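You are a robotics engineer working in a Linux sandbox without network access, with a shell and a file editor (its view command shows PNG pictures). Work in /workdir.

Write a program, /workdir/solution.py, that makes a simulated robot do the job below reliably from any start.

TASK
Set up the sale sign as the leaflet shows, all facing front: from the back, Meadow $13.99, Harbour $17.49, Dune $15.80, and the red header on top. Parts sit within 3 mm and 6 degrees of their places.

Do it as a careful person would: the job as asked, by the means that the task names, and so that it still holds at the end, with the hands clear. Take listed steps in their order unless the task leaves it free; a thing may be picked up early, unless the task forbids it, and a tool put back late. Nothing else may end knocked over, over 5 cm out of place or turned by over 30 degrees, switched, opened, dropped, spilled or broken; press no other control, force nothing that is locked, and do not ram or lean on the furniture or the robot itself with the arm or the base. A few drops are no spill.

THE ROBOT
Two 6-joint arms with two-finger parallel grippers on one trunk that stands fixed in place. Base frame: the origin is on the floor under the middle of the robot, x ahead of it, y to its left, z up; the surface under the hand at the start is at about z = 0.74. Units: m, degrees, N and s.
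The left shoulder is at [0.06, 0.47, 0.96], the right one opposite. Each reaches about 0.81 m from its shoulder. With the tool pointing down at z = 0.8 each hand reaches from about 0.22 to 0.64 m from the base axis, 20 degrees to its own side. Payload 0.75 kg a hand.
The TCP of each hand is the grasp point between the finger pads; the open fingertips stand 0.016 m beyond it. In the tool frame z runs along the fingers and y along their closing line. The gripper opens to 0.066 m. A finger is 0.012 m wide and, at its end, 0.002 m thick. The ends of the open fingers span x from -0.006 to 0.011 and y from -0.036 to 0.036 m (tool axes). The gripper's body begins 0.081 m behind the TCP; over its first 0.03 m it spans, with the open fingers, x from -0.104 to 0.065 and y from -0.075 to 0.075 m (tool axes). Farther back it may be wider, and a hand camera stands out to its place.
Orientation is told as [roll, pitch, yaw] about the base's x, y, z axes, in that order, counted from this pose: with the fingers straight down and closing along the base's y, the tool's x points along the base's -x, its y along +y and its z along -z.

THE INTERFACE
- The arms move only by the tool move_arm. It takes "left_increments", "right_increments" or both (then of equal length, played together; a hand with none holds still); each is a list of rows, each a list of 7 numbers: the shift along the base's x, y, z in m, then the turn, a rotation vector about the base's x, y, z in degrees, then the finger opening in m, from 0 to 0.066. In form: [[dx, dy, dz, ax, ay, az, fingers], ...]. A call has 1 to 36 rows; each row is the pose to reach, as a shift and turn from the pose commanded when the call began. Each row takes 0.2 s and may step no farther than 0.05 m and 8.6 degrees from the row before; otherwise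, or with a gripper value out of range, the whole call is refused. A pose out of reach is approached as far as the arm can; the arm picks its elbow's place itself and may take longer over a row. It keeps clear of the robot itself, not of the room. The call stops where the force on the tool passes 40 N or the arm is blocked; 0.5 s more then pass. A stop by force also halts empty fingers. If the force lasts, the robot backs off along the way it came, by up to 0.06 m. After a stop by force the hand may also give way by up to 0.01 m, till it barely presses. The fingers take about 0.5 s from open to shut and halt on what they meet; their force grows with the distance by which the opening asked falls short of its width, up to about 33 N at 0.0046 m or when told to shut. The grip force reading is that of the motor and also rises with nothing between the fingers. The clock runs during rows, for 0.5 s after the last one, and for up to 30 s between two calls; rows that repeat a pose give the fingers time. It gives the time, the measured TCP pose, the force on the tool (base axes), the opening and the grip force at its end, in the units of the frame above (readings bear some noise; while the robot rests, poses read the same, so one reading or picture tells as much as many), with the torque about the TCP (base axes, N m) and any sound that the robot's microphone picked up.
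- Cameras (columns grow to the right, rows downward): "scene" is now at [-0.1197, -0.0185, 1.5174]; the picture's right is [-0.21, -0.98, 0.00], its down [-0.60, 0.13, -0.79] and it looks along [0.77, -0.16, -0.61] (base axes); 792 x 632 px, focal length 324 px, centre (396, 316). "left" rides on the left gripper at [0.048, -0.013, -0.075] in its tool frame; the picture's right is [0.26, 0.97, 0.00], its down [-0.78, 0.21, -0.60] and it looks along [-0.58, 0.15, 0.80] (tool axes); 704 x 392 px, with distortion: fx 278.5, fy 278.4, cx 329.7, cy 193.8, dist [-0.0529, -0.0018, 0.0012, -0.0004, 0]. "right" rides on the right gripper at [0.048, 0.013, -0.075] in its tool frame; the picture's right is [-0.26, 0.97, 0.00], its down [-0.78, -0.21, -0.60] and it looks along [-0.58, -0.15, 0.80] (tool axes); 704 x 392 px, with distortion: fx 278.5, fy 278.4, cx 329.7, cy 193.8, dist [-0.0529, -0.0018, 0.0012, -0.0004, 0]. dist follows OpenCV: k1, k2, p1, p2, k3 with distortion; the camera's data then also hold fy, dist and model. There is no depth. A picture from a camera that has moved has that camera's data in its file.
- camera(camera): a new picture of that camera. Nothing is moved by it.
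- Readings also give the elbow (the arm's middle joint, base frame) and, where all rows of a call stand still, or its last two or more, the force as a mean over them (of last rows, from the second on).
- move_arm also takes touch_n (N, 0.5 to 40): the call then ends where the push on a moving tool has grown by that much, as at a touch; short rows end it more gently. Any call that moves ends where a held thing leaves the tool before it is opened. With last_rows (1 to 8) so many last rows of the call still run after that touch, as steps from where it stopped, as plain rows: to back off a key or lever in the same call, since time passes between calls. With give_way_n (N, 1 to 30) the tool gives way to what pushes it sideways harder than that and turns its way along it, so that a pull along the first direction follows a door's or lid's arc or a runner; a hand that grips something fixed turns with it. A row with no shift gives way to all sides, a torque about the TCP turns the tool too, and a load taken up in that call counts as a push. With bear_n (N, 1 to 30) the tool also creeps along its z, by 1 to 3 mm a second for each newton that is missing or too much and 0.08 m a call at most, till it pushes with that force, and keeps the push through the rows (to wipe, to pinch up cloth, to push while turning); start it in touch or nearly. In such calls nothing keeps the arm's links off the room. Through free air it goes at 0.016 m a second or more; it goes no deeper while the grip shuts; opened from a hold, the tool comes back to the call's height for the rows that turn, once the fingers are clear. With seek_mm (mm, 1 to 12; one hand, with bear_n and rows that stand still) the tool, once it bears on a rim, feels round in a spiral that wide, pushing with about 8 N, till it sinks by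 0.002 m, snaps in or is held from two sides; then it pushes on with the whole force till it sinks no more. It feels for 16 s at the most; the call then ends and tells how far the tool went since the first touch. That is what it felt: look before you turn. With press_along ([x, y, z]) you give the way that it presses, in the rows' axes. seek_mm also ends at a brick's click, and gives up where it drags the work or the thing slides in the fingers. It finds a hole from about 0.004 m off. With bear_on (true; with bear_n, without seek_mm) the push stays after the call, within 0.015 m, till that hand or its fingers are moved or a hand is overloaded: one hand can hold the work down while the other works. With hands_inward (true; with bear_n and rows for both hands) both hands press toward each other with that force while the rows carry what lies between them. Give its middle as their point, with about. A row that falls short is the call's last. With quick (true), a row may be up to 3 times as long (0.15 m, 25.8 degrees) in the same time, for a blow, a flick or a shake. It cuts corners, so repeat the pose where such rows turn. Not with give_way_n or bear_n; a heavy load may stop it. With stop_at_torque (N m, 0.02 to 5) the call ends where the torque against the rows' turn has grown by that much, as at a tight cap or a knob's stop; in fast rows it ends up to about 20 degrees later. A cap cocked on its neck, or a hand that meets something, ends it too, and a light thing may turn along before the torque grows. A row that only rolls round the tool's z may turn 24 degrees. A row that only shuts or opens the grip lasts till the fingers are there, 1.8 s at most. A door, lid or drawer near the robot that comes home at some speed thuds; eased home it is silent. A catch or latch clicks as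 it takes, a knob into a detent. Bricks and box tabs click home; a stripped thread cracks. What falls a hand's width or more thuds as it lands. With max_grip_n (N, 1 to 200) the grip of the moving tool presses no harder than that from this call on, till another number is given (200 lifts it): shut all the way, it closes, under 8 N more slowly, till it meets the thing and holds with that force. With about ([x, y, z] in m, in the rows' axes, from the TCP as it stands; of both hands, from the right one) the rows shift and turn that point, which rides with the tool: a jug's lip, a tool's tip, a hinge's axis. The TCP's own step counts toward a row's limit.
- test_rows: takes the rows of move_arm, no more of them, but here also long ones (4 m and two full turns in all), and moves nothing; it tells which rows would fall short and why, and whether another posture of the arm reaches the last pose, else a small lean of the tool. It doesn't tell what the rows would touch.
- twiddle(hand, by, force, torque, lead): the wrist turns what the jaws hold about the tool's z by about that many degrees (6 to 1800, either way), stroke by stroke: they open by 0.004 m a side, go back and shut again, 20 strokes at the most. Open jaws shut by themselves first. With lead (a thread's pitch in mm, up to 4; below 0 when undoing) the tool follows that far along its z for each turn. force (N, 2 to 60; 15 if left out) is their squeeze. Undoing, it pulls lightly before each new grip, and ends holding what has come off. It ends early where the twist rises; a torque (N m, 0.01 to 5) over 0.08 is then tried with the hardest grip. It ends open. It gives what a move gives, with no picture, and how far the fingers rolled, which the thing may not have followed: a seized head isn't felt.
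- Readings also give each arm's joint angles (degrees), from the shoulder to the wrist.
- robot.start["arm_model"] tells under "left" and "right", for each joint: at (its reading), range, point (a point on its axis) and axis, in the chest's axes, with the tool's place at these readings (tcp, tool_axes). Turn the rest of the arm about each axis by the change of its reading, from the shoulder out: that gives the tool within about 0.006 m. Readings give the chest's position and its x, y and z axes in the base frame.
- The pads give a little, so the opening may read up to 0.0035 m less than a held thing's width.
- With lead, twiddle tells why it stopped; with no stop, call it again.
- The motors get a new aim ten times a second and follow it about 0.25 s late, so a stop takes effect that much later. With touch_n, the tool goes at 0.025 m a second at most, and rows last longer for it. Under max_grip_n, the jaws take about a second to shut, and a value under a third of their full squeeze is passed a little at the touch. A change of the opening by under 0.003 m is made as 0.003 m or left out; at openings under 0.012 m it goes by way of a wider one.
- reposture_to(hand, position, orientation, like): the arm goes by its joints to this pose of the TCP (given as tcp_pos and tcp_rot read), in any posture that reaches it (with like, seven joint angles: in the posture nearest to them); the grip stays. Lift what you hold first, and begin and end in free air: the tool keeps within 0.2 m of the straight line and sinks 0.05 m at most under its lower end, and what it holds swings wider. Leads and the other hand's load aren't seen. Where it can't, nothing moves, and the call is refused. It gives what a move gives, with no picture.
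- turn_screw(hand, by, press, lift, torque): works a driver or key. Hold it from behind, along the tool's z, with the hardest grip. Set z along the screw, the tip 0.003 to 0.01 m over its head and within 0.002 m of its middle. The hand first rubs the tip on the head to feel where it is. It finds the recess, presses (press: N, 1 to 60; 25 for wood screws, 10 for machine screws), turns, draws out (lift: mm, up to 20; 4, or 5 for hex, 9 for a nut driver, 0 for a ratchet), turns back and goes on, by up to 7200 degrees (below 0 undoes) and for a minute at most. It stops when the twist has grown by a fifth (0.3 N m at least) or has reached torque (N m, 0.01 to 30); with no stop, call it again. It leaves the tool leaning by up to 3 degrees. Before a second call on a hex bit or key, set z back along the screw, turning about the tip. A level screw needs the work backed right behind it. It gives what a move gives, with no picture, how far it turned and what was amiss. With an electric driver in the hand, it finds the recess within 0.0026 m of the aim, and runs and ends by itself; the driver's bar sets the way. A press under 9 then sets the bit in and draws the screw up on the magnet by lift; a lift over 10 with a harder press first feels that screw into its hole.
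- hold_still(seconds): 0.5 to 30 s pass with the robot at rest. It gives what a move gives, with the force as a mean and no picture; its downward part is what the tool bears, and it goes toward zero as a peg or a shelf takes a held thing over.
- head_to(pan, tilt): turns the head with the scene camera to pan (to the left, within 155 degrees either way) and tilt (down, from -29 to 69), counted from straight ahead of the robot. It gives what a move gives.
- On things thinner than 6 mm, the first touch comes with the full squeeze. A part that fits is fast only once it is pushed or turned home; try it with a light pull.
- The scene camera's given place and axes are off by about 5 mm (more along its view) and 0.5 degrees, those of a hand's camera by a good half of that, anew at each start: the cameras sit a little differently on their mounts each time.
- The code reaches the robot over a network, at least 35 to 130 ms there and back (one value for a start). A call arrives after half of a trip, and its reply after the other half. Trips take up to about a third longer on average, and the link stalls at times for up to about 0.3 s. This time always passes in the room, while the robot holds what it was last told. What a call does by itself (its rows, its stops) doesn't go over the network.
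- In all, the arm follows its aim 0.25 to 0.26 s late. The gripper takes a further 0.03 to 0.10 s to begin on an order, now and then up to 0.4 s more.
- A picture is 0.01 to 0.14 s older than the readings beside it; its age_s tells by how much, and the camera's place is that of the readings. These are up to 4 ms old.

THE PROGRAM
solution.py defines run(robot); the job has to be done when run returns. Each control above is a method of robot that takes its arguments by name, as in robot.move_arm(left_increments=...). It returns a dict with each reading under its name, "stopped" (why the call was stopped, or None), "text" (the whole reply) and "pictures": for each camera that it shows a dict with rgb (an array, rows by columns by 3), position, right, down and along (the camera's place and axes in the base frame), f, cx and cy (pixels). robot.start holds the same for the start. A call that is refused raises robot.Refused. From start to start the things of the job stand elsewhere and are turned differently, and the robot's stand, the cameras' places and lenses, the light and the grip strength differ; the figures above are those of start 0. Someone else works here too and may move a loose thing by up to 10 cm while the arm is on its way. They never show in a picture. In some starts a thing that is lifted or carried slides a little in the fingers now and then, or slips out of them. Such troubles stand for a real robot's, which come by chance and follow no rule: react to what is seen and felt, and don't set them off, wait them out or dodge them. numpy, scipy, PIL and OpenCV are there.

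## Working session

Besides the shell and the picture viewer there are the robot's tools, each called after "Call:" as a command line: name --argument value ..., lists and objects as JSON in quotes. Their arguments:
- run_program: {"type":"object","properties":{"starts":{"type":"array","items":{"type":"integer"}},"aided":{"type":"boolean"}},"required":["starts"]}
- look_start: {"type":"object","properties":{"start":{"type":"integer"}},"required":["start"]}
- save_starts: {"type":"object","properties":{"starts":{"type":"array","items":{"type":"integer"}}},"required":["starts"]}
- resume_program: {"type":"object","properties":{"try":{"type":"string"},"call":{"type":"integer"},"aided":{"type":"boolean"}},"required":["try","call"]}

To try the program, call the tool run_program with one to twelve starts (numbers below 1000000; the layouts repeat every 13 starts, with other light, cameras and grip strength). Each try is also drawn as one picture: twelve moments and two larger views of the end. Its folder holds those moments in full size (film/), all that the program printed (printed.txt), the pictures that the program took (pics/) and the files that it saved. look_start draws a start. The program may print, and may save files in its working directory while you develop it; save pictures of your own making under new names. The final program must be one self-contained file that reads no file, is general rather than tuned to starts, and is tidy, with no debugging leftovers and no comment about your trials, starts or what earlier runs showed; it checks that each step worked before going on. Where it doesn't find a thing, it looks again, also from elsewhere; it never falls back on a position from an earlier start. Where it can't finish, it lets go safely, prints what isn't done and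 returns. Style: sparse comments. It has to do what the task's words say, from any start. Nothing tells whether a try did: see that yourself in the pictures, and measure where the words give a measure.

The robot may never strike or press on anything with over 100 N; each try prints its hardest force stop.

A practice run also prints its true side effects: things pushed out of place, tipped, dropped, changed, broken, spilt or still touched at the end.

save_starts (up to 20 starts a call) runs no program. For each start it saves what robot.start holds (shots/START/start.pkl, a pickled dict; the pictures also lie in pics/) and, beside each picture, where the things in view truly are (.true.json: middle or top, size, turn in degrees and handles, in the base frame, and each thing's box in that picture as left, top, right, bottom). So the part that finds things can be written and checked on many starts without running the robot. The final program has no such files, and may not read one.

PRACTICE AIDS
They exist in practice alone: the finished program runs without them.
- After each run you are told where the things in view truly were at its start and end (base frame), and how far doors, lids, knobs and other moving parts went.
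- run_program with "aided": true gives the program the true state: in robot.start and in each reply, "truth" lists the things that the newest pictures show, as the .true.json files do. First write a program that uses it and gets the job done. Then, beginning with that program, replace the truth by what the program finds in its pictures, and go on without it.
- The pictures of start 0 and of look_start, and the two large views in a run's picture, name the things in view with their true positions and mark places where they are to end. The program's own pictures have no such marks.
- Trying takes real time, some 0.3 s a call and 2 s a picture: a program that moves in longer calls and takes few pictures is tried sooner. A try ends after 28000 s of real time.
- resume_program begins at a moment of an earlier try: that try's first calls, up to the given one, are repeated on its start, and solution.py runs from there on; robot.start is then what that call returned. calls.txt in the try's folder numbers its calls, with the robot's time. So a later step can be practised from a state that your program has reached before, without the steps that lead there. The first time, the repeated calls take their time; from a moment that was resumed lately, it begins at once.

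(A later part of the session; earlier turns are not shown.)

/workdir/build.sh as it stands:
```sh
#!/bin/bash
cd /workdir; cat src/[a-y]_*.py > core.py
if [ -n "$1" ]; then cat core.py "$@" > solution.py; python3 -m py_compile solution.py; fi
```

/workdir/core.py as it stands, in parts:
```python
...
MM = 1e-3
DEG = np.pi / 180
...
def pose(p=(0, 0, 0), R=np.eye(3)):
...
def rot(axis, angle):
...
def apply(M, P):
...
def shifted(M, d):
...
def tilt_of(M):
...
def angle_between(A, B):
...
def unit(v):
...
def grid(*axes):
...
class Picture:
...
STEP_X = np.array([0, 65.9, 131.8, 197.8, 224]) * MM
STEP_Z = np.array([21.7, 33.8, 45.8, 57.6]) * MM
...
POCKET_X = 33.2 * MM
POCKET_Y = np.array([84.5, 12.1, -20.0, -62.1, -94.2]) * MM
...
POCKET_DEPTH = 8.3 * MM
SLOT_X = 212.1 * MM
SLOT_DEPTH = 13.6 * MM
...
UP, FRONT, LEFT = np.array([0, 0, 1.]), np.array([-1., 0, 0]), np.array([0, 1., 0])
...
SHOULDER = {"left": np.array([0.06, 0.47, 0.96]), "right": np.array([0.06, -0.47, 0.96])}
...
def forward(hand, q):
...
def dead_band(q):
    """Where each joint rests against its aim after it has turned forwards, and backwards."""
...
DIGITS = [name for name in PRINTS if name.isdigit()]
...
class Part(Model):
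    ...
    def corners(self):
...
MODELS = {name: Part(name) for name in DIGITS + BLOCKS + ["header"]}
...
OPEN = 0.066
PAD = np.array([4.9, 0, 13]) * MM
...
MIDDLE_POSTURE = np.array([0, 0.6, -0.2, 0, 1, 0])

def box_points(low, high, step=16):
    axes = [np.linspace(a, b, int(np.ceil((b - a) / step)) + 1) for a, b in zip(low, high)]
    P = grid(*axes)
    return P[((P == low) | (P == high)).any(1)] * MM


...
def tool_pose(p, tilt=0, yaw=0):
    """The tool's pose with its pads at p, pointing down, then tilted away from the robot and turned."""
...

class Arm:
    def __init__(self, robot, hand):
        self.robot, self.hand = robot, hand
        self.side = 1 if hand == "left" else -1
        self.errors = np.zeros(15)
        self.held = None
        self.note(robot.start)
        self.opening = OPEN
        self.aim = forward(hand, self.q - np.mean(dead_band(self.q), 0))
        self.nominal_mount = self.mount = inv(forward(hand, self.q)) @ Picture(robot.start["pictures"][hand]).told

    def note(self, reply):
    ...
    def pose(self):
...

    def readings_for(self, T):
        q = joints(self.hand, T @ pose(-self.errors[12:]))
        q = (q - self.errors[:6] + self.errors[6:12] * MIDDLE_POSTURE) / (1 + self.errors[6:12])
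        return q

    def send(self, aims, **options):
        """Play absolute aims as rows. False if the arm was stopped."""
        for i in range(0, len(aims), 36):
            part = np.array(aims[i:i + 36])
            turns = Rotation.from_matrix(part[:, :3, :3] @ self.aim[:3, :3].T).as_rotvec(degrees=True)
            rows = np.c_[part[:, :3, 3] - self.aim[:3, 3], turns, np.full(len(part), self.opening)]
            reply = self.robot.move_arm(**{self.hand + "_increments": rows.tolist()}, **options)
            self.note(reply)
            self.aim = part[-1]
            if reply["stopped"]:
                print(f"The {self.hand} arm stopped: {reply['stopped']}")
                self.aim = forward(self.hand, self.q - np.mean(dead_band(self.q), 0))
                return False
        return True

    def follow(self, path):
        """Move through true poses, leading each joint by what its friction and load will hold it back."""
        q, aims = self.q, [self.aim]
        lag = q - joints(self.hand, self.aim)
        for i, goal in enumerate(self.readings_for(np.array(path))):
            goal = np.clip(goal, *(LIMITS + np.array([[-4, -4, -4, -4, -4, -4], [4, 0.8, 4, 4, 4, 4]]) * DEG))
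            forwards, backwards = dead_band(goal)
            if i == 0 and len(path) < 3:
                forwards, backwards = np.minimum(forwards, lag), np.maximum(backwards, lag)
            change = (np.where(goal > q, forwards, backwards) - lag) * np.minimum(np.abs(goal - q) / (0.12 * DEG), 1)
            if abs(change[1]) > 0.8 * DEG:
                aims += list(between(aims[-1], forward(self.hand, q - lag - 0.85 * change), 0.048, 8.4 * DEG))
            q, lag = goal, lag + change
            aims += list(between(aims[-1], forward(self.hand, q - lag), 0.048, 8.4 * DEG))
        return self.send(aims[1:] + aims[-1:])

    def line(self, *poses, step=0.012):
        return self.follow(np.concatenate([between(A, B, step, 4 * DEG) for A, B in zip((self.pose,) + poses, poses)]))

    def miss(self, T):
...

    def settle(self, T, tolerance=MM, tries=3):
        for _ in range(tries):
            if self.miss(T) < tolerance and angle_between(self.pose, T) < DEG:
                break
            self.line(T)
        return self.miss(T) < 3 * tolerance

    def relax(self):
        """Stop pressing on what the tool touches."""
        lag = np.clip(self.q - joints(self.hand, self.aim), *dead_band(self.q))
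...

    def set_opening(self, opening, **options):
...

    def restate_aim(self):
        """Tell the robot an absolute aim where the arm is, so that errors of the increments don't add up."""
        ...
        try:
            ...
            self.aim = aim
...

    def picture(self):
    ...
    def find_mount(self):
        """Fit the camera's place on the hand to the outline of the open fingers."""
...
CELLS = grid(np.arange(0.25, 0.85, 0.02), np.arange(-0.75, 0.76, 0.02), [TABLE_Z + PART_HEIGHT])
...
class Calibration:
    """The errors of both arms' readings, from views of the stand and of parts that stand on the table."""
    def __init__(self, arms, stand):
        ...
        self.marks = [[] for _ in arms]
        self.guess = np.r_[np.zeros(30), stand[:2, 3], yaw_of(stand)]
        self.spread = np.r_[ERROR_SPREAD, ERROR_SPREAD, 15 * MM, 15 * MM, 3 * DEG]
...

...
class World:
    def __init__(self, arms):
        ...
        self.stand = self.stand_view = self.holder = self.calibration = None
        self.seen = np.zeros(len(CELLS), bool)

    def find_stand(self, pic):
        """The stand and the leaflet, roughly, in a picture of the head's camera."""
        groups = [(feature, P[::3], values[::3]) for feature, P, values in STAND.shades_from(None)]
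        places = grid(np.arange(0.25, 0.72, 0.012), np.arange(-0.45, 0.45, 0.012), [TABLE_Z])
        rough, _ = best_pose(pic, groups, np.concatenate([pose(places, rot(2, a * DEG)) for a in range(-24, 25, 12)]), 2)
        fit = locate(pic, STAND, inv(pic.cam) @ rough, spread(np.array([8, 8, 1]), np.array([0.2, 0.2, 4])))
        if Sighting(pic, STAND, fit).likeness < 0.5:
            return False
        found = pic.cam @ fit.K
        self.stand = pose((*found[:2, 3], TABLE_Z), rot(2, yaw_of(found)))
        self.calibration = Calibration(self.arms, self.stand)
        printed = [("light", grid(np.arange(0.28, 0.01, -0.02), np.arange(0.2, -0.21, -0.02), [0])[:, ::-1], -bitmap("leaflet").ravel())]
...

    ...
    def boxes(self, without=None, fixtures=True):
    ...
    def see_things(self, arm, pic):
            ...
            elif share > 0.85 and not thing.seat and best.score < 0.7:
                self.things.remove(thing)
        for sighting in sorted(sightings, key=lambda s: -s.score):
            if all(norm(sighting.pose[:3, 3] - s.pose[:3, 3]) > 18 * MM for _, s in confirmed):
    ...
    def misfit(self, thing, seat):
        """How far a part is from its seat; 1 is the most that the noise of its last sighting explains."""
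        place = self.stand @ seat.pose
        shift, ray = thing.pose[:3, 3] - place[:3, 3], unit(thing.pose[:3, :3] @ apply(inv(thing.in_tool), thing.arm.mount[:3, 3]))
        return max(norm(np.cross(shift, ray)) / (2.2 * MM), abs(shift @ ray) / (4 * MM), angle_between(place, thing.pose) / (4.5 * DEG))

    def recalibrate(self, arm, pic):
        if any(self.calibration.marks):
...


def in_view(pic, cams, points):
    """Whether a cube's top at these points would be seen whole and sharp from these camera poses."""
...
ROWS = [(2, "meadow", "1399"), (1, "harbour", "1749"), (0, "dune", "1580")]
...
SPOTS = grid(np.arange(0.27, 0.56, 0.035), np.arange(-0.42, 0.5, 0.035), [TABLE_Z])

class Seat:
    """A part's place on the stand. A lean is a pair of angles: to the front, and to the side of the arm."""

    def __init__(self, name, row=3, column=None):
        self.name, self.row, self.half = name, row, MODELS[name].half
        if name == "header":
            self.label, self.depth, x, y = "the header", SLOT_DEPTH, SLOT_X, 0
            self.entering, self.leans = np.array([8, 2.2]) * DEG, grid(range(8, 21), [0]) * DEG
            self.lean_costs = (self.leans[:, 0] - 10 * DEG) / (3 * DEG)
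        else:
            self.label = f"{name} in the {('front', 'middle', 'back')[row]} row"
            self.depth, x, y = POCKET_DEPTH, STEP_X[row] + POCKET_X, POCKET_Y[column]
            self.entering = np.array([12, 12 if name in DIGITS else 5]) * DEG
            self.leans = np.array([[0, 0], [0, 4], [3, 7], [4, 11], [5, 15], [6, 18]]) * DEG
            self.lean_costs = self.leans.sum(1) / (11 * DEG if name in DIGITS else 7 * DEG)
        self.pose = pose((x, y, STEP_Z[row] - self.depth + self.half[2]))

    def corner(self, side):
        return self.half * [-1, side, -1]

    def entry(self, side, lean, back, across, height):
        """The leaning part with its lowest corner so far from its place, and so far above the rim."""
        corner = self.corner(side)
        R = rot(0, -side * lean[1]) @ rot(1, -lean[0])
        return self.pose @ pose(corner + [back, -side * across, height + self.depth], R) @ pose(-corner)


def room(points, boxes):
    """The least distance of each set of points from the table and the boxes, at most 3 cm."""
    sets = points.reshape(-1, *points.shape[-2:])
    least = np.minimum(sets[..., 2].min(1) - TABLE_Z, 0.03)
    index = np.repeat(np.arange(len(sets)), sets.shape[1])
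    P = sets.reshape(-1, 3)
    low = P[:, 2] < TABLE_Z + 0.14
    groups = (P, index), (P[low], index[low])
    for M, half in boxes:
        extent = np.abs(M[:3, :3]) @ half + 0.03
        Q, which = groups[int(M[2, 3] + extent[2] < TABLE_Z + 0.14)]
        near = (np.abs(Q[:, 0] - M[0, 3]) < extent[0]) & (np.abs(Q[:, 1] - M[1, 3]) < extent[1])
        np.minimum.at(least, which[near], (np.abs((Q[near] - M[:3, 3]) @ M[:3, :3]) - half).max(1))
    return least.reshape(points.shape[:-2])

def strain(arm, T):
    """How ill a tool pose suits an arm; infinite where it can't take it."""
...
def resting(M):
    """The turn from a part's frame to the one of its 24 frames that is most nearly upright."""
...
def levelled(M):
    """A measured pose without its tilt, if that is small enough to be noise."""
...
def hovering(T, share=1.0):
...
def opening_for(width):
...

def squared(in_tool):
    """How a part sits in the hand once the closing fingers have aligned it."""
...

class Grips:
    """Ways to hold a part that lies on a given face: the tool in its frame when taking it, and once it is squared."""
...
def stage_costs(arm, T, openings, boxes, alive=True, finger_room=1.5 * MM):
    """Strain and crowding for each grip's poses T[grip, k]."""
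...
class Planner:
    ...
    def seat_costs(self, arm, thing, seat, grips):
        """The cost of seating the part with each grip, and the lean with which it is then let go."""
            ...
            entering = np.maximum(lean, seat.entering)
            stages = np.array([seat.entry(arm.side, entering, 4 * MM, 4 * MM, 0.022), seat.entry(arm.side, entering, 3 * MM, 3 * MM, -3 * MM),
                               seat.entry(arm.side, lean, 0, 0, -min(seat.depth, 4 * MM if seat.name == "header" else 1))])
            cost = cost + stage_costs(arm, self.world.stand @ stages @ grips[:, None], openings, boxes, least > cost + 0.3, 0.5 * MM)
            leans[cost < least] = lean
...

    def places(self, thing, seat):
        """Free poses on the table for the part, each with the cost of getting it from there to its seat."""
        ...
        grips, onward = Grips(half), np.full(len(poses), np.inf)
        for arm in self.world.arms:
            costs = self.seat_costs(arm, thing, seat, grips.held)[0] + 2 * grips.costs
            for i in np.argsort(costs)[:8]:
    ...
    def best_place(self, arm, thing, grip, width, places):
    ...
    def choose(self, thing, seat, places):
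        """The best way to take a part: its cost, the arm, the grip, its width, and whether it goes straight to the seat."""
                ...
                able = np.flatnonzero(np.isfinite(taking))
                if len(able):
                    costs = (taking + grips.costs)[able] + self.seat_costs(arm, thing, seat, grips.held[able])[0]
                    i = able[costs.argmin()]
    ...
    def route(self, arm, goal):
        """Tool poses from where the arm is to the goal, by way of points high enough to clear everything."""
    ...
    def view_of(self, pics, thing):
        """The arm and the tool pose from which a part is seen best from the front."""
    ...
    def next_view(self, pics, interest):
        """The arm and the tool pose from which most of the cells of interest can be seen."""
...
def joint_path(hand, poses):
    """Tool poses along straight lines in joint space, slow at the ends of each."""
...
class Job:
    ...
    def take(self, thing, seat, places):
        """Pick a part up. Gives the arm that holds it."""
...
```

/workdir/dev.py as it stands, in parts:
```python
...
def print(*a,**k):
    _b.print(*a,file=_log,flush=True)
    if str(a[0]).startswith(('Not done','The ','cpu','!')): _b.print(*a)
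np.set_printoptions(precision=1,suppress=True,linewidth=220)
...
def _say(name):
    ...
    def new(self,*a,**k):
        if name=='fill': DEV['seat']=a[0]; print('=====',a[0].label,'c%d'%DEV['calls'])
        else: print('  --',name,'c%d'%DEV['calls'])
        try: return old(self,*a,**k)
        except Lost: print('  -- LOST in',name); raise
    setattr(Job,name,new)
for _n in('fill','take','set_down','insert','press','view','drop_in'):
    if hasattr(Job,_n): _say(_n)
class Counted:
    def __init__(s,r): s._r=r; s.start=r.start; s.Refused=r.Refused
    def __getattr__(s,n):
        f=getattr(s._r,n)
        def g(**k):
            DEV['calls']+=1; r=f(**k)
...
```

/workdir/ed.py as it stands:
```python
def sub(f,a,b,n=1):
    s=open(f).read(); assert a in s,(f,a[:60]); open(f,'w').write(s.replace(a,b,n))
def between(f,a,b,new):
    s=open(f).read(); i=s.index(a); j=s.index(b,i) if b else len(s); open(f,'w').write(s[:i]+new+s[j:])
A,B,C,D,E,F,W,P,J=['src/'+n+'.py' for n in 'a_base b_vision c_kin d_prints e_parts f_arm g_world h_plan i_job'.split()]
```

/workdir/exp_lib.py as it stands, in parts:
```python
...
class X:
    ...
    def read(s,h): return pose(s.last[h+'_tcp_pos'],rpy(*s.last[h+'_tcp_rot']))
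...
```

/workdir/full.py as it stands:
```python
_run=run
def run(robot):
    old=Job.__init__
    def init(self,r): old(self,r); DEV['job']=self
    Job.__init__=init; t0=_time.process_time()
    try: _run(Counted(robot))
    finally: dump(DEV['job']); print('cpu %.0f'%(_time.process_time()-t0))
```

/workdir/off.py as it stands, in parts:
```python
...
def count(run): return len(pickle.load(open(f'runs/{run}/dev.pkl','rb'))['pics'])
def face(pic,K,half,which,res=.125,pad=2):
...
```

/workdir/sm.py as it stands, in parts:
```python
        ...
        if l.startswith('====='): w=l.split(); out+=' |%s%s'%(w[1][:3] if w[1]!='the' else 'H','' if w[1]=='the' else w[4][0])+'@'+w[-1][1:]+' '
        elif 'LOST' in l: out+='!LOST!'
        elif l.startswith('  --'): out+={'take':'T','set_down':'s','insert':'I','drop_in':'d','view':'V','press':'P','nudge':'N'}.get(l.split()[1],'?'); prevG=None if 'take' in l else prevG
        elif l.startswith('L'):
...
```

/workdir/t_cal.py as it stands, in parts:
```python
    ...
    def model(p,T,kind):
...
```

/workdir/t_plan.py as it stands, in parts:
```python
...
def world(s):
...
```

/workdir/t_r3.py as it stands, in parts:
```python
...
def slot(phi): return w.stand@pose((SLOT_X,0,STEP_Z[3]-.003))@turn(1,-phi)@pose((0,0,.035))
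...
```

View /workdir/v/a.png

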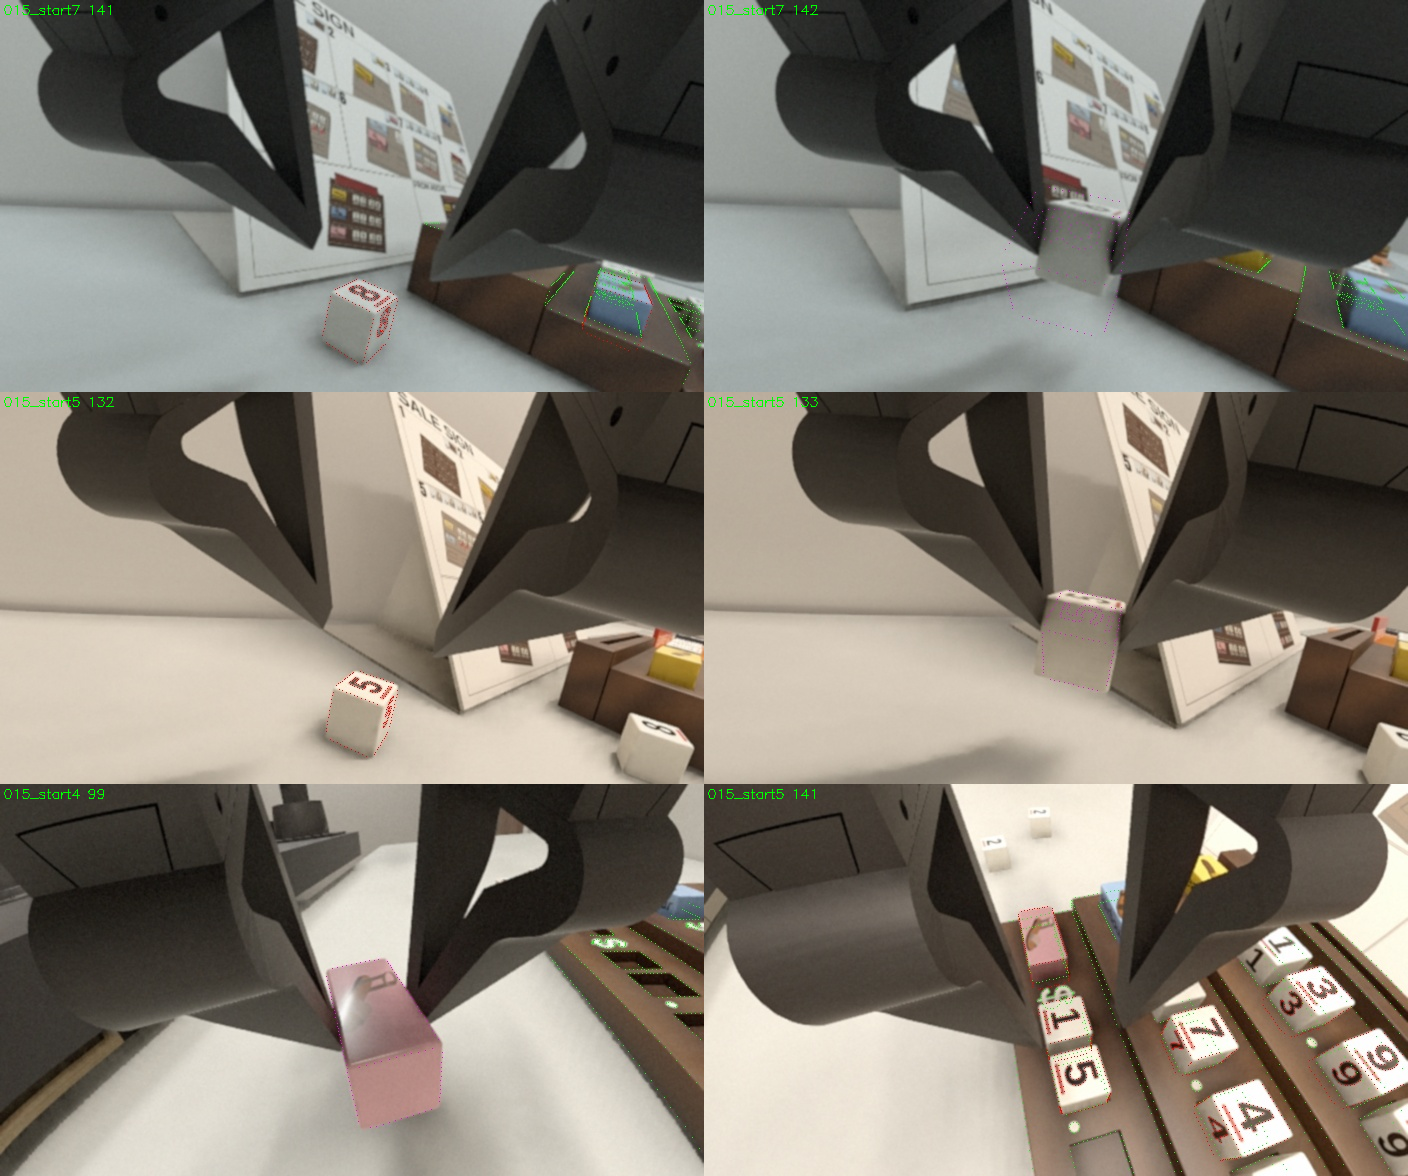

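```bash
cd /workdir; cp -r src src_v2; cat > /tmp/e1.py <<'E'
from ed import *
# ---- arm
sub(F,'''def box_points(''','''class Mishap(Exception):
    """A move was stopped, or a thing is not where it should be."""


def box_points(''')
between(F,'''        q = (q - self.errors[:6]''','''    def follow(''','''        return (q - self.errors[:6] + self.errors[6:12] * MIDDLE_POSTURE) / (1 + self.errors[6:12])

    def send(self, aims, **options):
        """Play absolute aims as rows."""
        for i in range(0, len(aims), 36):
            part = np.array(aims[i:i + 36])
            turns = Rotation.from_matrix(part[:, :3, :3] @ self.aim[:3, :3].T).as_rotvec(degrees=True)
            rows = np.c_[part[:, :3, 3] - self.aim[:3, 3], turns, np.full(len(part), self.opening)]
            try:
                reply = self.robot.move_arm(**{self.hand + "_increments": rows.tolist()}, **options)
            except self.robot.Refused as refusal:
                raise Mishap(f"a move of the {self.hand} arm was refused: {refusal}")
            self.note(reply)
            self.aim = part[-1]
            if reply["stopped"]:
                self.aim = self.resting_aim()
                self.restate_aim()
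                raise Mishap(reply["stopped"])

''')
sub(F,'''        self.aim = forward(hand, self.q - np.mean(dead_band(self.q), 0))
        self.nominal''','''        self.aim = self.resting_aim()
        self.nominal''')
sub(F,'''    def readings_for(''','''    def resting_aim(self):
        return forward(self.hand, self.q - np.mean(dead_band(self.q), 0))

    def readings_for(''')
sub(F,'''        aim = forward(self.hand, self.q - np.mean(dead_band(self.q), 0))
        angles''','''        aim = self.resting_aim()
        angles''')
sub(F,"        return self.send(aims[1:] + aims[-1:])","        self.send(aims[1:] + aims[-1:])")
sub(F,"        return self.follow(np.conc","        self.follow(np.conc")
between(F,'''    def settle(''','''    def relax''','''    def settle(self, T, tolerance):
        for _ in range(2):
            if self.miss(T) > tolerance or angle_between(self.pose, T) > DEG:
                self.line(T)

''')
# ---- seats
between(P,'class Seat:','def room(','''class Seat:
    """A part's place on the stand. A lean is a pair of angles: to the front, and to the side of the arm."""

    def __init__(self, name, x, y, top):
        self.name, self.half = name, MODELS[name].half
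        self.pose = pose((x, y, top - self.depth + self.half[2]))

    def corner(self, side):
        return self.half * [-1, side, -1]

    def entry(self, side, lean, back, across, height):
        """The leaning part with its lowest corner so many mm from its place, and above the rim."""
        corner = self.corner(side)
        R = rot(0, -side * lean[1]) @ rot(1, -lean[0])
        return self.pose @ pose(corner + np.array([back, -side * across, height]) * MM + self.depth * UP, R) @ pose(-corner)

    def offset(self, M, side):
        """Back, across and height in mm, as for entry(), of that bottom corner of a part at M."""
        x, y, z = apply(inv(self.pose) @ M, self.corner(side)) - self.corner(side)
        return np.array([x, -side * y, z - self.depth]) / MM


class Pocket(Seat):
    depth = deepest = POCKET_DEPTH
    leans = np.array([[0, 0], [0, 4], [3, 7], [4, 11], [5, 15], [6, 18]]) * DEG

    def __init__(self, name, row, column):
        super().__init__(name, STEP_X[row] + POCKET_X, POCKET_Y[column], STEP_Z[row])
        self.label = f"{name} in the {('front', 'middle', 'back')[row]} row"
        self.entering = np.array([12, 12 if name in DIGITS else 5]) * DEG
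        self.lean_costs = self.leans.sum(1) / (11 * DEG if name in DIGITS else 7 * DEG)

    def stroke(self, entering, lean):
        back, across = 8 * np.tan(lean) - [1.5, 2]
        return [(entering, 3.5, 3.5, -4.5), (entering, -1, min(across, -1), -5.5), (lean, back, across, -10)]

    def entered(self, M, side):
        offset = self.offset(M, side)
        return offset[2] < -2 and norm(offset[:2]) < 4.5

    def nearest(self, M):
        return self.pose


class Slot(Seat):
    label, depth, deepest = "the header", SLOT_DEPTH, 4 * MM
    entering, leans = np.array([8, 2.2]) * DEG, grid(range(8, 21), [0]) * DEG
    lean_costs = (leans[:, 0] - 10 * DEG) / (3 * DEG)

    def __init__(self):
        super().__init__("header", SLOT_X, 0, STEP_Z[3])

    def stroke(self, entering, lean):
        return [(entering, 3.5, 3.5, -3), (entering, -1.5, 3.5, -4), (entering, -1, -5.5, -4), (lean, -1, -4, -5)]

    def entered(self, M, side):
        (back, across, height), far = self.offset(M, side), self.offset(M, -side)
        return max(height, far[2]) < -1.7 and -3.2 < across < 1 and abs(back) < 4

    def nearest(self, M):
        """The pose nearest to M within the slot's play."""
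        pivot = (self.depth / 2 - self.half[2]) * UP
        return self.pose @ pose(pivot, rot(1, np.clip(np.arcsin(M[0, 2]), -4.5 * DEG, 4.5 * DEG))) @ pose(-pivot)


''')
between(P,'''            stages = np.array([seat.entry(''','''            cost = cost + stage''','''            stages = np.array([seat.entry(arm.side, entering, 4, 4, 22), seat.entry(arm.side, entering, 3, 3, -3),
                               seat.entry(arm.side, lean, 0, 0, -seat.deepest / MM)])
''')
sub(W,"        place = self.stand @ seat.pose\n","        place = self.stand @ seat.nearest(inv(self.stand) @ thing.pose)\n")
sub(W,"self.guess = np.r_[np.zeros(30), stand","self.guess = np.r_[arms[0].errors, arms[1].errors, stand")
sub(W,"self.calibration = Calibration(self.arms, self.stand)","self.calibration, self.stand_view = Calibration(self.arms, self.stand), None")
sub(W,'''        self.seen = np.zeros(len(CELLS), bool)
''','''        self.seen = np.zeros(len(CELLS), bool)
        self.last_places = {}

    def loose(self, name):
        return [thing for thing in self.things if thing.name == name and not thing.seat]

    def forget(self, thing):
        """The part is no longer where it was: the table around there has to be searched again."""
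        self.things = [other for other in self.things if other is not thing]
        self.last_places[thing.name] = thing.pose[:3, 3]
        self.seen &= norm(CELLS[:, :2] - thing.pose[:2, 3], axis=1) > 0.25
''')
sub(W,"                self.things.remove(thing)\n","                self.forget(thing)\n")
E
python3 /tmp/e1.py; cat > src/i_job.py <<'E'


# ---------------------------------------------------------------- the job

class Job:
    def __init__(self, robot):
        self.robot = robot
        self.arms = [Arm(robot, "left"), Arm(robot, "right")]
        self.world = World(self.arms)
        self.plan = Planner(self.world)
        self.active = None
        self.oriented = False
        self.open_views = {}
        self.rows = [[Pocket(name, row, column) for column, name in enumerate([block, *price])] for row, block, price in ROWS]
        self.slot = Slot()
        self.seats = sum(self.rows, []) + [self.slot]

    # -- getting about

    def park(self, arm):
        rest = tool_pose((0.32, 0.47 * arm.side, 0.99))
        if arm.miss(rest) < 0.03:
            return
        if self.world.stand is None:
            above = shifted(arm.pose, max(0.97 - arm.pose[2, 3], 0) * UP)
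            arm.follow(joint_path(arm.hand, np.array([arm.pose, above, rest])))
        else:
            arm.follow(self.plan.route(arm, rest))
        arm.restate_aim()

    def travel(self, arm, goal):
        if self.active not in (None, arm):
            self.park(self.active)
        self.active = arm
        for _ in range(2):
            arm.follow(self.plan.route(arm, goal))
            if arm.miss(goal) < 12 * MM:
                return
            arm.restate_aim()
        raise Mishap(f"the {arm.hand} arm fell short of its goal")

    def look(self, arm, around=True):
        self.check_grip(arm)
        return self.world.look(arm, around)

    def check_grip(self, arm):
        thing = arm.held
        if thing and arm.gap < 1.5 * thing.model.half.min() - MM:
            arm.release(OPEN)
            self.world.forget(thing)
            raise Mishap(f"the {thing.name} has left the fingers")

    # -- finding things

    def survey(self):
        for arm in self.arms:
            arm.opening = OPEN
            self.park(arm)
            any(arm.find_mount() for _ in range(3))
            self.open_views[arm] = arm.picture()
        if not any(map(self.world.find_stand, self.head_views())):
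            raise Mishap("the stand is not to be seen")
        if not any(thing.name == "header" for thing in self.world.things):
            any(map(self.world.find_header, self.head_views()))
        for arm in self.arms[::-1]:
            self.view_stand(arm)
        self.oriented = True
        self.search(self.all_found, self.world.stand[:3, 3], 0.3)

    def head_views(self):
        for arm in self.arms:
            self.park(arm)
        for pan in (-10, -28, 10, 28):
            self.robot.head_to(pan=pan, tilt=40)
            yield Picture(self.robot.camera(camera="scene")["pictures"]["scene"])

    def view(self, thing):
        """Look at a part from near by. Gives the parts that are seen there."""
        arm, T = self.plan.view_of(self.open_views, thing)
        if arm is None:
            return []
        arm.opening = OPEN
        self.travel(arm, T)
        return self.look(arm).things

    def view_stand(self, arm):
        """Look at the stand from a few poses, which tells the errors of the arm's readings."""
        found = 0
        for x, y, z, tilt, share in STAND_VIEWS:
            p = apply(self.world.stand, (x, y * arm.side, z))
            out = unit((p - SHOULDER[arm.hand]) * [1, 1, 0])
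            views = tool_pose(p - out * np.arange(0, 0.2, 0.01)[:, None], tilt * DEG, share * np.arctan2(out[1], out[0]))
            self.travel(arm, views[np.argmax(strain(arm, views) < 0.5)])
            found += self.look(arm, found > 0).stand is not None
            if found == 3:
                break
        if not found:
            raise Mishap(f"the {arm.hand} camera doesn't see the stand")

    def search(self, done, about, radius):
        """Look over the table, nearest to a point first, until done() says so."""
        weight = np.exp(-norm(CELLS[:, :2] - about[:2], axis=1) / radius)
        for _ in range(2):
            for _ in range(16):
                if done():
                    return True
                arm, view = self.plan.next_view(self.open_views, weight * ~self.world.seen)
                if arm is None:
                    break
                arm.opening = OPEN
                self.travel(arm, view)
                self.look(arm)
                self.world.seen |= in_view(self.open_views[arm], view @ arm.mount, CELLS)
            self.world.seen[:] = False
        return done()

    def all_found(self):
        names = [thing.name for thing in self.world.things]
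        wanted = [seat.name for row in self.rows for seat in row]
        return all(names.count(name) >= wanted.count(name) for name in wanted)

    def find(self, name):
        if name != "header":
            return self.search(lambda: self.world.loose(name), self.world.last_places.get(name, self.world.stand[:3, 3]), 0.1)
        for _ in range(3):
            if any(thing in self.view(thing) for thing in self.world.loose(name)):
                return True
            any(map(self.world.find_header, self.head_views()))
        return False

    # -- handling

    def reach(self, thing, seat, places):
        """Bring open fingers round a part. Gives the arm, and whether the part can go straight to its seat."""
        name = thing.name
        for _ in range(4):
            _, arm, grip, width, direct = self.plan.choose(thing, seat, places)
            if arm is None:
                break
            before = thing.pose
            arm.opening = opening_for(width)
            self.travel(arm, hovering(levelled(thing.pose) @ grip))
            if thing not in self.look(arm).things:
                break
            if thing.name != name or self.seated(seat):
                raise Mishap(f"the {name} looks different from near by")
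            T = levelled(thing.pose) @ grip
            stages = np.array([[T, hovering(T, 0.3), hovering(T, 0.6)]])
            if (norm(before[:3, 3] - thing.pose[:3, 3]) < 12 * MM and angle_between(before, thing.pose) < 12 * DEG
                    and np.isfinite(stage_costs(arm, stages, np.array([arm.opening]), self.world.boxes(thing), True, 0)[0])):
                for goal, tolerance in ((hovering(T, 0.45), 2 * MM), (T, 1.5 * MM)):
                    arm.line(goal)
                    arm.settle(goal, tolerance)
                return arm, direct
        self.world.forget(thing)
        raise Mishap(f"the {name} is not where it was, or can't be reached")

    def lift(self, arm, thing):
        start, opening = arm.pose, arm.opening
        arm.grip(thing)
        width = 2 * np.abs(thing.in_tool[1, :3]) @ thing.model.half
        if width - 4 * MM < arm.gap < width + 14 * MM:
            arm.line(shifted(arm.pose, 0.04 * UP))
            if arm.gap < width + 1.5 * MM:
                self.look(arm)
                return
            arm.line(start)
        arm.release(opening)
        arm.line(hovering(start))
        raise Mishap(f"the {thing.name} is not gripped well")

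    def set_down(self, arm, seat, places=None):
        thing, width = arm.held, arm.gap + MM
        for _ in range(4):
            places = places or self.plan.places(thing, seat)
            _, place = self.plan.best_place(arm, thing, inv(thing.in_tool), width, places)
            if place is None:
                place = self.plan.any_place(arm, thing, width)
            self.travel(arm, shifted(place @ inv(thing.in_tool), 0.04 * UP))
            known = len(self.world.things)
            self.look(arm)
            T = place @ inv(thing.in_tool)
            if len(self.world.things) <= known and np.isfinite(strain(arm, T)):
                break
            places = None
        arm.line(shifted(T, 6 * MM * UP), shifted(T, -2 * MM * UP))
        self.leave(arm)

    def leave(self, arm):
        arm.relax()
        arm.release(opening_for(arm.gap + MM))
        arm.line(arm.pose @ pose((0, 0, -0.025)), hovering(arm.pose))
        self.look(arm)

    def insert(self, arm, seat):
        """Lower one corner of the leaning part into its seat, slide it into the seat's corner, and let it stand up."""
        thing = arm.held

        def tool(*entry):
            return self.world.stand @ seat.entry(arm.side, *entry) @ inv(thing.in_tool)

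        for _ in range(5):
            costs, (lean,) = self.plan.seat_costs(arm, thing, seat, inv(thing.in_tool)[None])
            if not np.isfinite(costs[0]):
                return False
            entering, grip = np.maximum(lean, seat.entering), thing.in_tool
            self.travel(arm, tool(entering, 3.5, 3.5, 22))
            first = self.look(arm, False)
            arm.line(tool(entering, 3.5, 3.5, 6 if first.stand else 28))
            second = self.look(arm, False)
            if not (first.stand or second.stand):
                self.oriented = False
                raise Mishap("the stand is not where it was")
            if angle_between(grip, thing.in_tool) > 4 * DEG:
                continue
            arm.settle(tool(entering, 3.5, 3.5, 2.5), 1.5 * MM)
            arm.line(*[tool(*entry) for entry in seat.stroke(entering, lean)], step=2 * MM)
            self.look(arm, False)
            arm.relax()
            if seat.entered(inv(self.world.stand) @ thing.pose, arm.side):
                self.drop_in(arm, seat, tool((0, 0), 3, 0, -4))
                return True
            arm.line(shifted(arm.pose, 0.025 * UP))
        return False

    def drop_in(self, arm, seat, upright):
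        """Let the part fall home. The header is pushed upright between the loose fingers, so that it slides down."""
        thing = arm.held
        arm.release(arm.gap + (11 if seat is self.slot else 5) * MM)
        thing.or_at = self.world.stand @ seat.pose
        if seat is self.slot:
            skews = np.arange(-24, 25) * DEG
            T = upright @ pose(PAD, rot(0, skews)) @ pose(-PAD)
            costs = strain(arm, T) + np.abs(skews) / (3 * DEG)
            if np.isfinite(costs.min()):
                arm.line(T[costs.argmin()], step=2 * MM)
            arm.set_opening(0.04)
        arm.line(shifted(arm.pose, 0.02 * UP), hovering(arm.pose))
        if seat is self.slot:
            if thing in self.view(thing) and tilt_of(thing.pose) > 3 * DEG and self.world.misfit(thing, seat) < 8:
                self.straighten(thing)
        else:
            self.look(arm)
            if not self.seated(seat):
                self.view(thing)

    def straighten(self, thing):
        """Shift the header to its place in the slot with a light pinch. A hard grip would jam it there."""
        arm, _ = self.reach(thing, self.slot, NO_PLACES)
        M, pinched = inv(self.world.stand @ self.slot.pose) @ thing.pose, apply(inv(thing.pose) @ arm.pose, PAD)
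        back, along = (pinched - apply(M, pinched))[0], -apply(M, -thing.model.half * UP)[1]
        along = along + 2.5 * MM * np.sign(along) if M[2, 3] > 3 * MM else 0
        goal = shifted(arm.pose, self.world.stand[:3, :3] @ [back, along, 0])
        arm.set_opening(0, max_grip_n=4)
        arm.line(goal, step=2 * MM)
        arm.set_opening(0.04)
        arm.line(shifted(arm.pose, 0.02 * UP), hovering(arm.pose))
        thing.or_at = self.world.stand @ self.slot.pose
        self.view(thing)

    def empty_hands(self):
        for arm in self.arms:
            self.check_grip(arm)
            thing = arm.held
            if thing:
                thing.place(arm, thing.in_tool)
                if room(apply(thing.pose, thing.model.corners()), self.world.boxes(thing)) < 2 * MM:
                    self.leave(arm)
                else:
                    self.set_down(arm, self.seat_for(thing))

    # -- the order of the work

    def seat_for(self, thing):
        return next((seat for seat in self.seats if seat.name == thing.name), self.rows[-1][1])

    def seated(self, seat):
        for thing in self.world.loose(seat.name):
            if thing.sighted and not any(thing is arm.held for arm in self.arms) and self.world.misfit(thing, seat) < 1:
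                thing.seat = seat
        return any(thing.seat is seat for thing in self.world.things)

    def advance(self, seat):
        """Bring a part one step nearer to its seat."""
        loose = self.world.loose(seat.name)
        near = [thing for thing in loose if self.world.misfit(thing, seat) < 8]
        if near and seat is self.slot:
            return self.straighten(near[0])
        places = self.plan.places(loose[0], seat)
        thing = min(near or loose, key=lambda thing: self.plan.choose(thing, seat, places)[0])
        arm, direct = self.reach(thing, seat, places)
        self.lift(arm, thing)
        if not (direct and self.insert(arm, seat)):
            self.set_down(arm, seat, places)

    def fill(self, seat):
        for _ in range(10):
            try:
                self.empty_hands()
                if not self.oriented:
                    self.survey()
                if self.seated(seat) or not self.find(seat.name) or self.seated(seat):
                    return
                self.advance(seat)
            except Mishap as mishap:
                print(f"At {seat.label}: {mishap}.")

    def inspect(self):
        """Look at the seated parts once more. One that isn't seen in its place counts as loose again."""
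        pending = [thing for thing in self.world.things if thing.seat]
        for thing in list(pending) * 2:
            if thing in pending:
                right = [other for other in self.view(thing) if other.seat and self.world.misfit(other, other.seat) < 1]
                pending = [other for other in pending if other not in right]
        for thing in pending:
            thing.seat, thing.sighted = None, False
        return not pending

    def work(self):
        for seats in self.rows:
            self.fill(seats[0])
            for seat in seats[1:][::1 if self.world.stand[1, 3] < 0 else -1]:
                self.fill(seat)
        self.fill(self.slot)
        self.inspect()


def run(robot):
    job = Job(robot)
    job.work()
    for arm in job.arms:
        job.park(arm)
    missing = [seat.label for seat in job.seats if not job.seated(seat)]
    print("Not done: " + ", ".join(missing) if missing else "The sign is set up.")
E
```

```text
(no output)
```

```bash
cd /workdir; cat > /tmp/e2.py <<'E'
from ed import *
s=open(P).read(); i=s.index('def squared('); j=s.index('class Grips:'); sq=s[i:j]; open(P,'w').write(s[:i]+s[j:])
sub(F,'class Arm:',sq+'class Arm:')
sub(F,'''    def restate_aim(''','''    def grip(self, thing):
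        self.set_opening(0, max_grip_n=200)
        thing.place(self, squared(inv(self.pose) @ thing.pose))
        self.held, thing.handled = thing, True

    def release(self, opening):
        self.held.place(self, self.held.in_tool)
        self.held = None
        self.set_opening(opening)

    def restate_aim(''')
between(P,'    def places(self','''        for arm in self.world.arms:
            costs = self.seat_costs''','''    def free_poses(self, thing, face=np.eye(4)):
        """Poses on the table with room around them, for the part lying on that face."""
        half = np.abs(face[:3, :3].T @ thing.model.half)
        poses = np.concatenate([pose(SPOTS + half[2] * UP, rot(2, yaw * DEG)) for yaw in range(-180, 180, 20)])
        outline = apply(poses, box_points(-half * [1, 1, 0] / MM, half * [1, 1, 0] / MM, 30) + (0.025 - half[2]) * UP)
        free = (room(outline, self.world.boxes(thing)) > 0.024) & (outline[..., 0] > 0.25).all(1) & (np.abs(outline[..., 1]) < 0.46).all(1)
        return poses[free] @ inv(face)

    def places(self, thing, seat):
        """Free poses for the part, each with the cost of getting it from there to its seat, if it has one."""
        if seat is None:
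            poses = self.free_poses(thing, resting(thing.pose))
            return poses, np.zeros(len(poses))
        poses, boxes = self.free_poses(thing), self.world.boxes(thing)
        grips, onward = Grips(thing.model.half), np.full(len(poses), np.inf)
''')
sub(P,"                if len(able):\n","                if seat and len(able):\n")
sub(J,"1.5 * thing.model.half.min() - MM","min(2 * thing.model.half.min() - 4.5 * MM, 0.02)")
sub(J,"width + 1.5 * MM:","width + 0.6 * MM:")
sub(J,"if thing.name != name or self.seated(seat):","if thing.name != name:")
between(J,"    def set_down(","            self.travel(arm, shifted(place","""    def set_down(self, arm, seat=None, places=None):
        thing, width = arm.held, arm.gap + MM
        for _ in range(4):
            _, place = self.plan.best_place(arm, thing, inv(thing.in_tool), width, places or self.plan.places(thing, seat))
            if place is None:
                _, place = self.plan.best_place(arm, thing, inv(thing.in_tool), width, self.plan.places(thing, None))
            if place is None:
                raise Mishap(f"there is no room for the {thing.name}")
""")
sub(J,"> 3 * DEG and self.world.misfit","> 2 * DEG and self.world.misfit")
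sub(J,"NO_PLACES","self.plan.places(thing, self.slot)")
sub(J,"self.set_down(arm, self.seat_for(thing))","self.set_down(arm)")
between(J,"    def seat_for(","    def seated(","")
sub(J,"""        self.rows = [[Pocket(name, row, column) for column, name in enumerate([block, *price])] for row, block, price in ROWS]
        self.slot = Slot()
        self.seats = sum(self.rows, []) + [self.slot]
""","""        self.pockets = [Pocket(name, row, column) for row, block, price in ROWS for column, name in enumerate([block, *price])]
        self.slot = Slot()
        self.seats = self.pockets + [self.slot]
""")
sub(J,"[seat.name for row in self.rows for seat in row]","[seat.name for seat in self.pockets]")
sub(J,'''    def survey(self):
''','''    def survey(self):
        if self.oriented:
            return True
''')
sub(J,'''0.3)

    def head_views''','''0.3)
        return True

    def head_views''')
sub(P,'''        self.label = f"{name} in''','''        self.row, self.label = row, f"{name} in''')
between(J,"    def advance(",None,'''    def advance(self, seat):
        """Take the next step towards filling a seat. True if there is none left to take."""
        if self.survey() and self.seated(seat) or not self.find(seat.name) or self.seated(seat):
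            return True
        near = [thing for thing in self.world.things if not thing.seat and self.world.is_at(thing, seat)]
        strays = [thing for thing in near if thing.name != seat.name]
        if strays:
            arm, _ = self.reach(strays[0], None, self.plan.places(strays[0], None))
            self.lift(arm, strays[0])
            self.set_down(arm)
        elif near and seat is self.slot:
            self.straighten(near[0])
        else:
            loose = near or self.world.loose(seat.name)
            places = self.plan.places(loose[0], seat)
            thing = min(loose, key=lambda thing: self.plan.choose(thing, seat, places)[0])
            arm, direct = self.reach(thing, seat, places)
            self.lift(arm, thing)
            if not (direct and self.insert(arm, seat)):
                self.set_down(arm, seat, places)
        return self.seated(seat)

    def inspect(self):
        """Look at the seated parts once more. One that isn't seen in its place counts as loose again."""
        pending = [thing for thing in self.world.things if thing.seat]
        for thing in pending * 2:
            if thing in pending:
                right = [other for other in self.view(thing) if other.seat and self.world.misfit(other, other.seat) < 1]
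                pending = [other for other in pending if other not in right]
        for thing in pending:
            thing.seat, thing.sighted = None, False
        return True

    def retire(self):
        for arm in self.arms:
            self.park(arm)
        return True

    def persist(self, tries, step, *arguments):
        """Repeat a step until it is done, with empty hands before each try."""
        for _ in range(tries):
            try:
                self.empty_hands()
                if step(*arguments):
                    return True
            except Mishap as mishap:
                print(f"Trouble: {mishap}.")
        return False

    def missing(self):
        return [seat for seat in self.seats if not any(thing.seat is seat for thing in self.world.things)]

    def work(self):
        for _ in range(3):
            if not self.missing() or not self.persist(3, self.survey):
                return
            side = np.sign(self.world.stand[1, 3])
            for seat in sorted(self.pockets, key=lambda s: (-s.row, s.name in DIGITS, side * s.pose[1, 3])) + [self.slot]:
                self.persist(10, self.advance, seat)
            self.persist(3, self.inspect)


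def run(robot):
    job = Job(robot)
    job.work()
    job.persist(5, job.retire)
    missing = [seat.label for seat in job.missing()]
    print("Not done: " + ", ".join(missing) if missing else "The sign is set up.")
''')
sub(J,"and self.world.misfit(thing, seat) < 8:","and self.world.is_at(thing, seat):")
sub(W,'''    def recalibrate(''','''    def is_at(self, thing, seat):
        """Whether a part is in its seat or on it, if not well."""
        offset = apply(inv(self.stand @ seat.pose), thing.pose[:3, 3])
        return np.all(np.abs(offset) < np.maximum(seat.half, 0.013) + [0, 0, 0.01]) and (seat.name != "header" or tilt_of(thing.pose) < 25 * DEG)

    def recalibrate(''')
sub(J,'''class Job:''','''# Where the pads go in the stand's frame, their tilt in degrees, and how much of the arm's bearing they follow.
STAND_VIEWS = [(0.03, 0.04, 0.15, 15, 0.5), (0, 0, 0.12, 30, 1), (0.12, 0.09, 0.13, 20, 0.7), (0, 0.08, 0.13, 0, 0.2),
               (0.06, 0.02, 0.12, 10, 0.7), (-0.03, 0.05, 0.11, 25, 0.6), (0.08, 0.1, 0.11, 15, 1)]


class Job:''')
# dev
sub('dev.py',"""        if name=='fill': DEV['seat']=a[0]; print('=====',a[0].label,'c%d'%DEV['calls'])
        else: print('  --',name,'c%d'%DEV['calls'])
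        try: return old(self,*a,**k)
        except Lost: print('  -- LOST in',name); raise""","""        if name=='advance':
            if DEV.get('seat') is not a[0]: print('=====',a[0].label,'c%d'%DEV['calls'])
            DEV['seat']=a[0]
        else: print('  --',name,'c%d'%DEV['calls'])
        return old(self,*a,**k)""")
sub('dev.py',"('fill','take','set_down','insert','press','view','drop_in')","('advance','reach','set_down','insert','straighten','view','drop_in','inspect')")
sub('dev.py',"('Not done','The ','cpu','!')","('Not done','The ','cpu','!','Trouble')")
sub('dev.py',"    def __init__(s,r): s._r=r; s.start=r.start; s.Refused=r.Refused","""    def __init__(s,r):
        s._r=r; s.start=dict(r.start); s.Refused=r.Refused
        if not all(h in s.start.get('pictures',{}) for h in('left','right')):
            s.start=dict(r.hold_still(seconds=.5)); s.start['pictures']={h:r.camera(camera=h)['pictures'][h] for h in('left','right')}""")
sub('sm.py',"{'take':'T',","{'reach':'T','straighten':'S','inspect':' ?',")
sub('sm.py',"if 'take' in l","if 'reach' in l")
sub('sm.py',"elif 'LOST' in l: out+='!LOST!'","elif l.startswith('Trouble'): out+='!'; notes.append(l[:110])")
E
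python3 /tmp/e2.py; ./build.sh dev.py full.py; python3 -m pyflakes core.py 2>&1 | head; for d in runs/01[45]*; do awk '/-- insert/{f=1;next} /--|=====/{f=0} f&&/^L/&&!/ S0| S1/' $d/log.txt | cut -c1-60; done
```

```text
python3.13: No module named pyflakes
L25 c93 r Hmea 0.72/0.91 G[-0.4 -0.1  4.1] y1.2 r0.6 t35.6 g
L34 c113 r Hmea 0.77/0.93 G[-5.  -0.1  3.1] y0.5 r0.5 t29.8 
L26 c100 r Hmea 0.77/0.99 G[-0.6 -1.8  4.1] y0.7 r0.5 t35.6 
```

```bash
cd /workdir; cat > /tmp/e3.py <<'E'
from ed import *
sub(J,"6 if first.stand else 28","6")
sub(J,"""            if not (first.stand or second.stand):
                self.oriented = False
                raise Mishap("the stand is not where it was")""","""            if not (first.stand or second.stand or seat.resurveyed):
                self.oriented, seat.resurveyed = False, True
                raise Mishap("the stand is not seen where it was")""")
sub(P,"        self.name, self.half = name, MODELS[name].half\n","        self.name, self.half, self.resurveyed = name, MODELS[name].half, False\n")
E
python3 /tmp/e3.py; ./build.sh dev.py full.py; for d in runs/01[45]*; do awk -v d=$d '/-- insert/{f=1;next} /--|=====/{f=0} f&&/^L/&&/Hmea/{print d,$1,$3,$4,$5}' $d/log.txt | tr '\n' ' ' | sed 's/runs.0[0-9]*_start[0-9]* L/L/2g'; echo; done
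```

```text
runs/014_start1 L32 r S0.91/373 Hmea L33 r S0.84/310 Hmea L34 r S0.75/223 Hmea 
runs/014_start11 L23 r S0.90/329 Hmea L24 r S0.84/279 Hmea L25 r Hmea 0.72/0.91 
runs/014_start2 L18 l S0.94/336 Hmea L19 l S0.93/298 Hmea L20 l S0.87/231 Hmea 
runs/015_start3 L20 r S0.91/386 Hmea L21 r S0.84/346 Hmea L22 r S0.85/232 Hmea 
runs/015_start4 L15 r S0.92/549 Hmea L16 r S0.89/419 Hmea L17 r S0.89/320 Hmea 
runs/015_start5 L32 r S0.89/399 Hmea L33 r S0.84/321 Hmea L34 r S0.82/222 Hmea 
runs/015_start6 L13 r S0.91/447 Hmea L14 r S0.89/376 Hmea L15 r S0.84/255 Hmea 
runs/015_start7 L32 r S0.88/351 Hmea L33 r S0.83/276 Hmea L34 r Hmea 0.77/0.93 
runs/015_start8 L24 r S0.90/343 Hmea L25 r S0.83/284 Hmea L26 r Hmea 0.77/0.99 
```

Call:
resume_program --try "015_start8" --call 628 --aided true

```text
start 8: the program crashed; ended at 1079 s after 47 calls; force stops 0; side effects: none; picture: runs/016_start8/film.png
truly, at the start (base frame, m): dune style block middle [0.419, -0.303, 0.754], turned -115.0 degrees; harbour style block middle [0.594, -0.456, 0.754], turned -93.0 degrees; meadow style block middle [0.601, -0.29, 0.754], turned -81.0 degrees; number one cube middle [0.436, 0.013, 0.754], turned -109.0 degrees; number five cube middle [0.684, 0.133, 0.754], turned -120.0 degrees; number eight cube middle [0.633, 0.089, 0.754], turned -64.0 degrees; number zero cube middle [0.511, -0.28, 0.754], turned -66.0 degrees; number one cube middle [0.597, -0.364, 0.754], turned -124.0 degrees; number seven cube middle [0.536, 0.084, 0.754], turned -113.0 degrees; number four cube middle [0.594, 0.151, 0.754], turned -122.0 degrees; number nine cube middle [0.443, 0.067, 0.754], turned -82.0 degrees; number one cube middle [0.347, 0.244, 0.754], turned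 -117.0 degrees; number three cube middle [0.477, 0.269, 0.754], turned -55.0 degrees; number nine cube middle [0.391, 0.176, 0.754], turned -82.0 degrees; number nine cube middle [0.613, 0.314, 0.754], turned -109.0 degrees; sale header middle [0.663, -0.351, 0.781], turned -87.0 degrees
truly, at the end (base frame, m): dune style block middle [0.504, -0.027, 0.767], turned -90.0 degrees; harbour style block middle [0.57, -0.026, 0.779], turned -90.0 degrees; meadow style block middle [0.636, -0.026, 0.791], turned -90.0 degrees; number one cube middle [0.57, -0.098, 0.779], turned -91.0 degrees; number five cube middle [0.504, -0.13, 0.767], turned -90.0 degrees; number eight cube middle [0.504, -0.172, 0.767], turned -90.0 degrees; number zero cube middle [0.504, -0.204, 0.767], turned -91.0 degrees; number one cube middle [0.637, -0.097, 0.791], turned -90.0 degrees; number seven cube middle [0.57, -0.13, 0.779], turned -90.0 degrees; number four cube middle [0.57, -0.172, 0.779], turned -90.0 degrees; number nine cube middle [0.637, -0.171, 0.791], turned -90.0 degrees; number one cube middle [0.505, -0.097, 0.767], turned -90.0 degrees; number three cube middle [0.636, -0.13, 0.791], turned -90.0 degrees; number nine cube middle [0.636, -0.204, 0.791], turned -90.0 degrees; number nine cube middle [0.57, -0.204, 0.779], turned -91.0 degrees; sale header middle [0.682, -0.114, 0.826], turned -90.0 degrees
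Trouble: the stand is not to be seen.
Trouble: the stand is not to be seen.
Trouble: the stand is not to be seen.
Not done: meadow in the back row, 1 in the back row, 3 in the back row, 9 in the back row, 9 in the back row, harbour in the middle row, 1 in the middle row, 7 in the middle row, 4 in the middle row, 9 in the middle row, dune in the front row, 1 in the front row, 5 in the front row, 8 in the front row, 0 in the front row, the header
Traceback (most recent call last):
  File "solution.py", line 1977, in run
    finally: dump(DEV['job']); print('cpu %.0f'%(_time.process_time()-t0))
             ~~~~^^^^^^^^^^^^
  File "solution.py", line 1969, in dump
    print('stand',job.world.calibration.x[30:]*[1e3,1e3,1/DEG])
                  ^^^^^^^^^^^^^^^^^^^^^^^
AttributeError: 'NoneType' object has no attribute 'x'
```

```bash
cd /workdir; sed -i "s/    print('stand',job.world.calibration.x/    if job.world.calibration: print('stand',job.world.calibration.x/" dev.py; ls runs/016_start8/pics | head -20 | tr '\n' ' '; python3 - <<'E'
import cv2,glob
f=sorted(glob.glob('runs/016_start8/pics/*scene.png'))[0]
im=cv2.imread(f); g=sorted(glob.glob('runs/015_start7/pics/*scene.png')); print(g)
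cv2.imwrite('v/a.png',cv2.resize(im[200:420,260:560],None,fx=3,fy=3,interpolation=cv2.INTER_CUBIC))
E
```

```text
685_right.json 685_right.png 687_left.json 687_left.png 688_right.json 688_right.png 689_left.json 689_left.png 690_left.json 690_left.png 693_right.json 693_right.png 694_right.json 694_right.png 695_right.json 695_right.png 696_right.json 696_right.png 699_scene.json 699_scene.png ['runs/015_start7/pics/000_scene.png', 'runs/015_start7/pics/012_scene.png', 'runs/015_start7/pics/014_scene.png']
```

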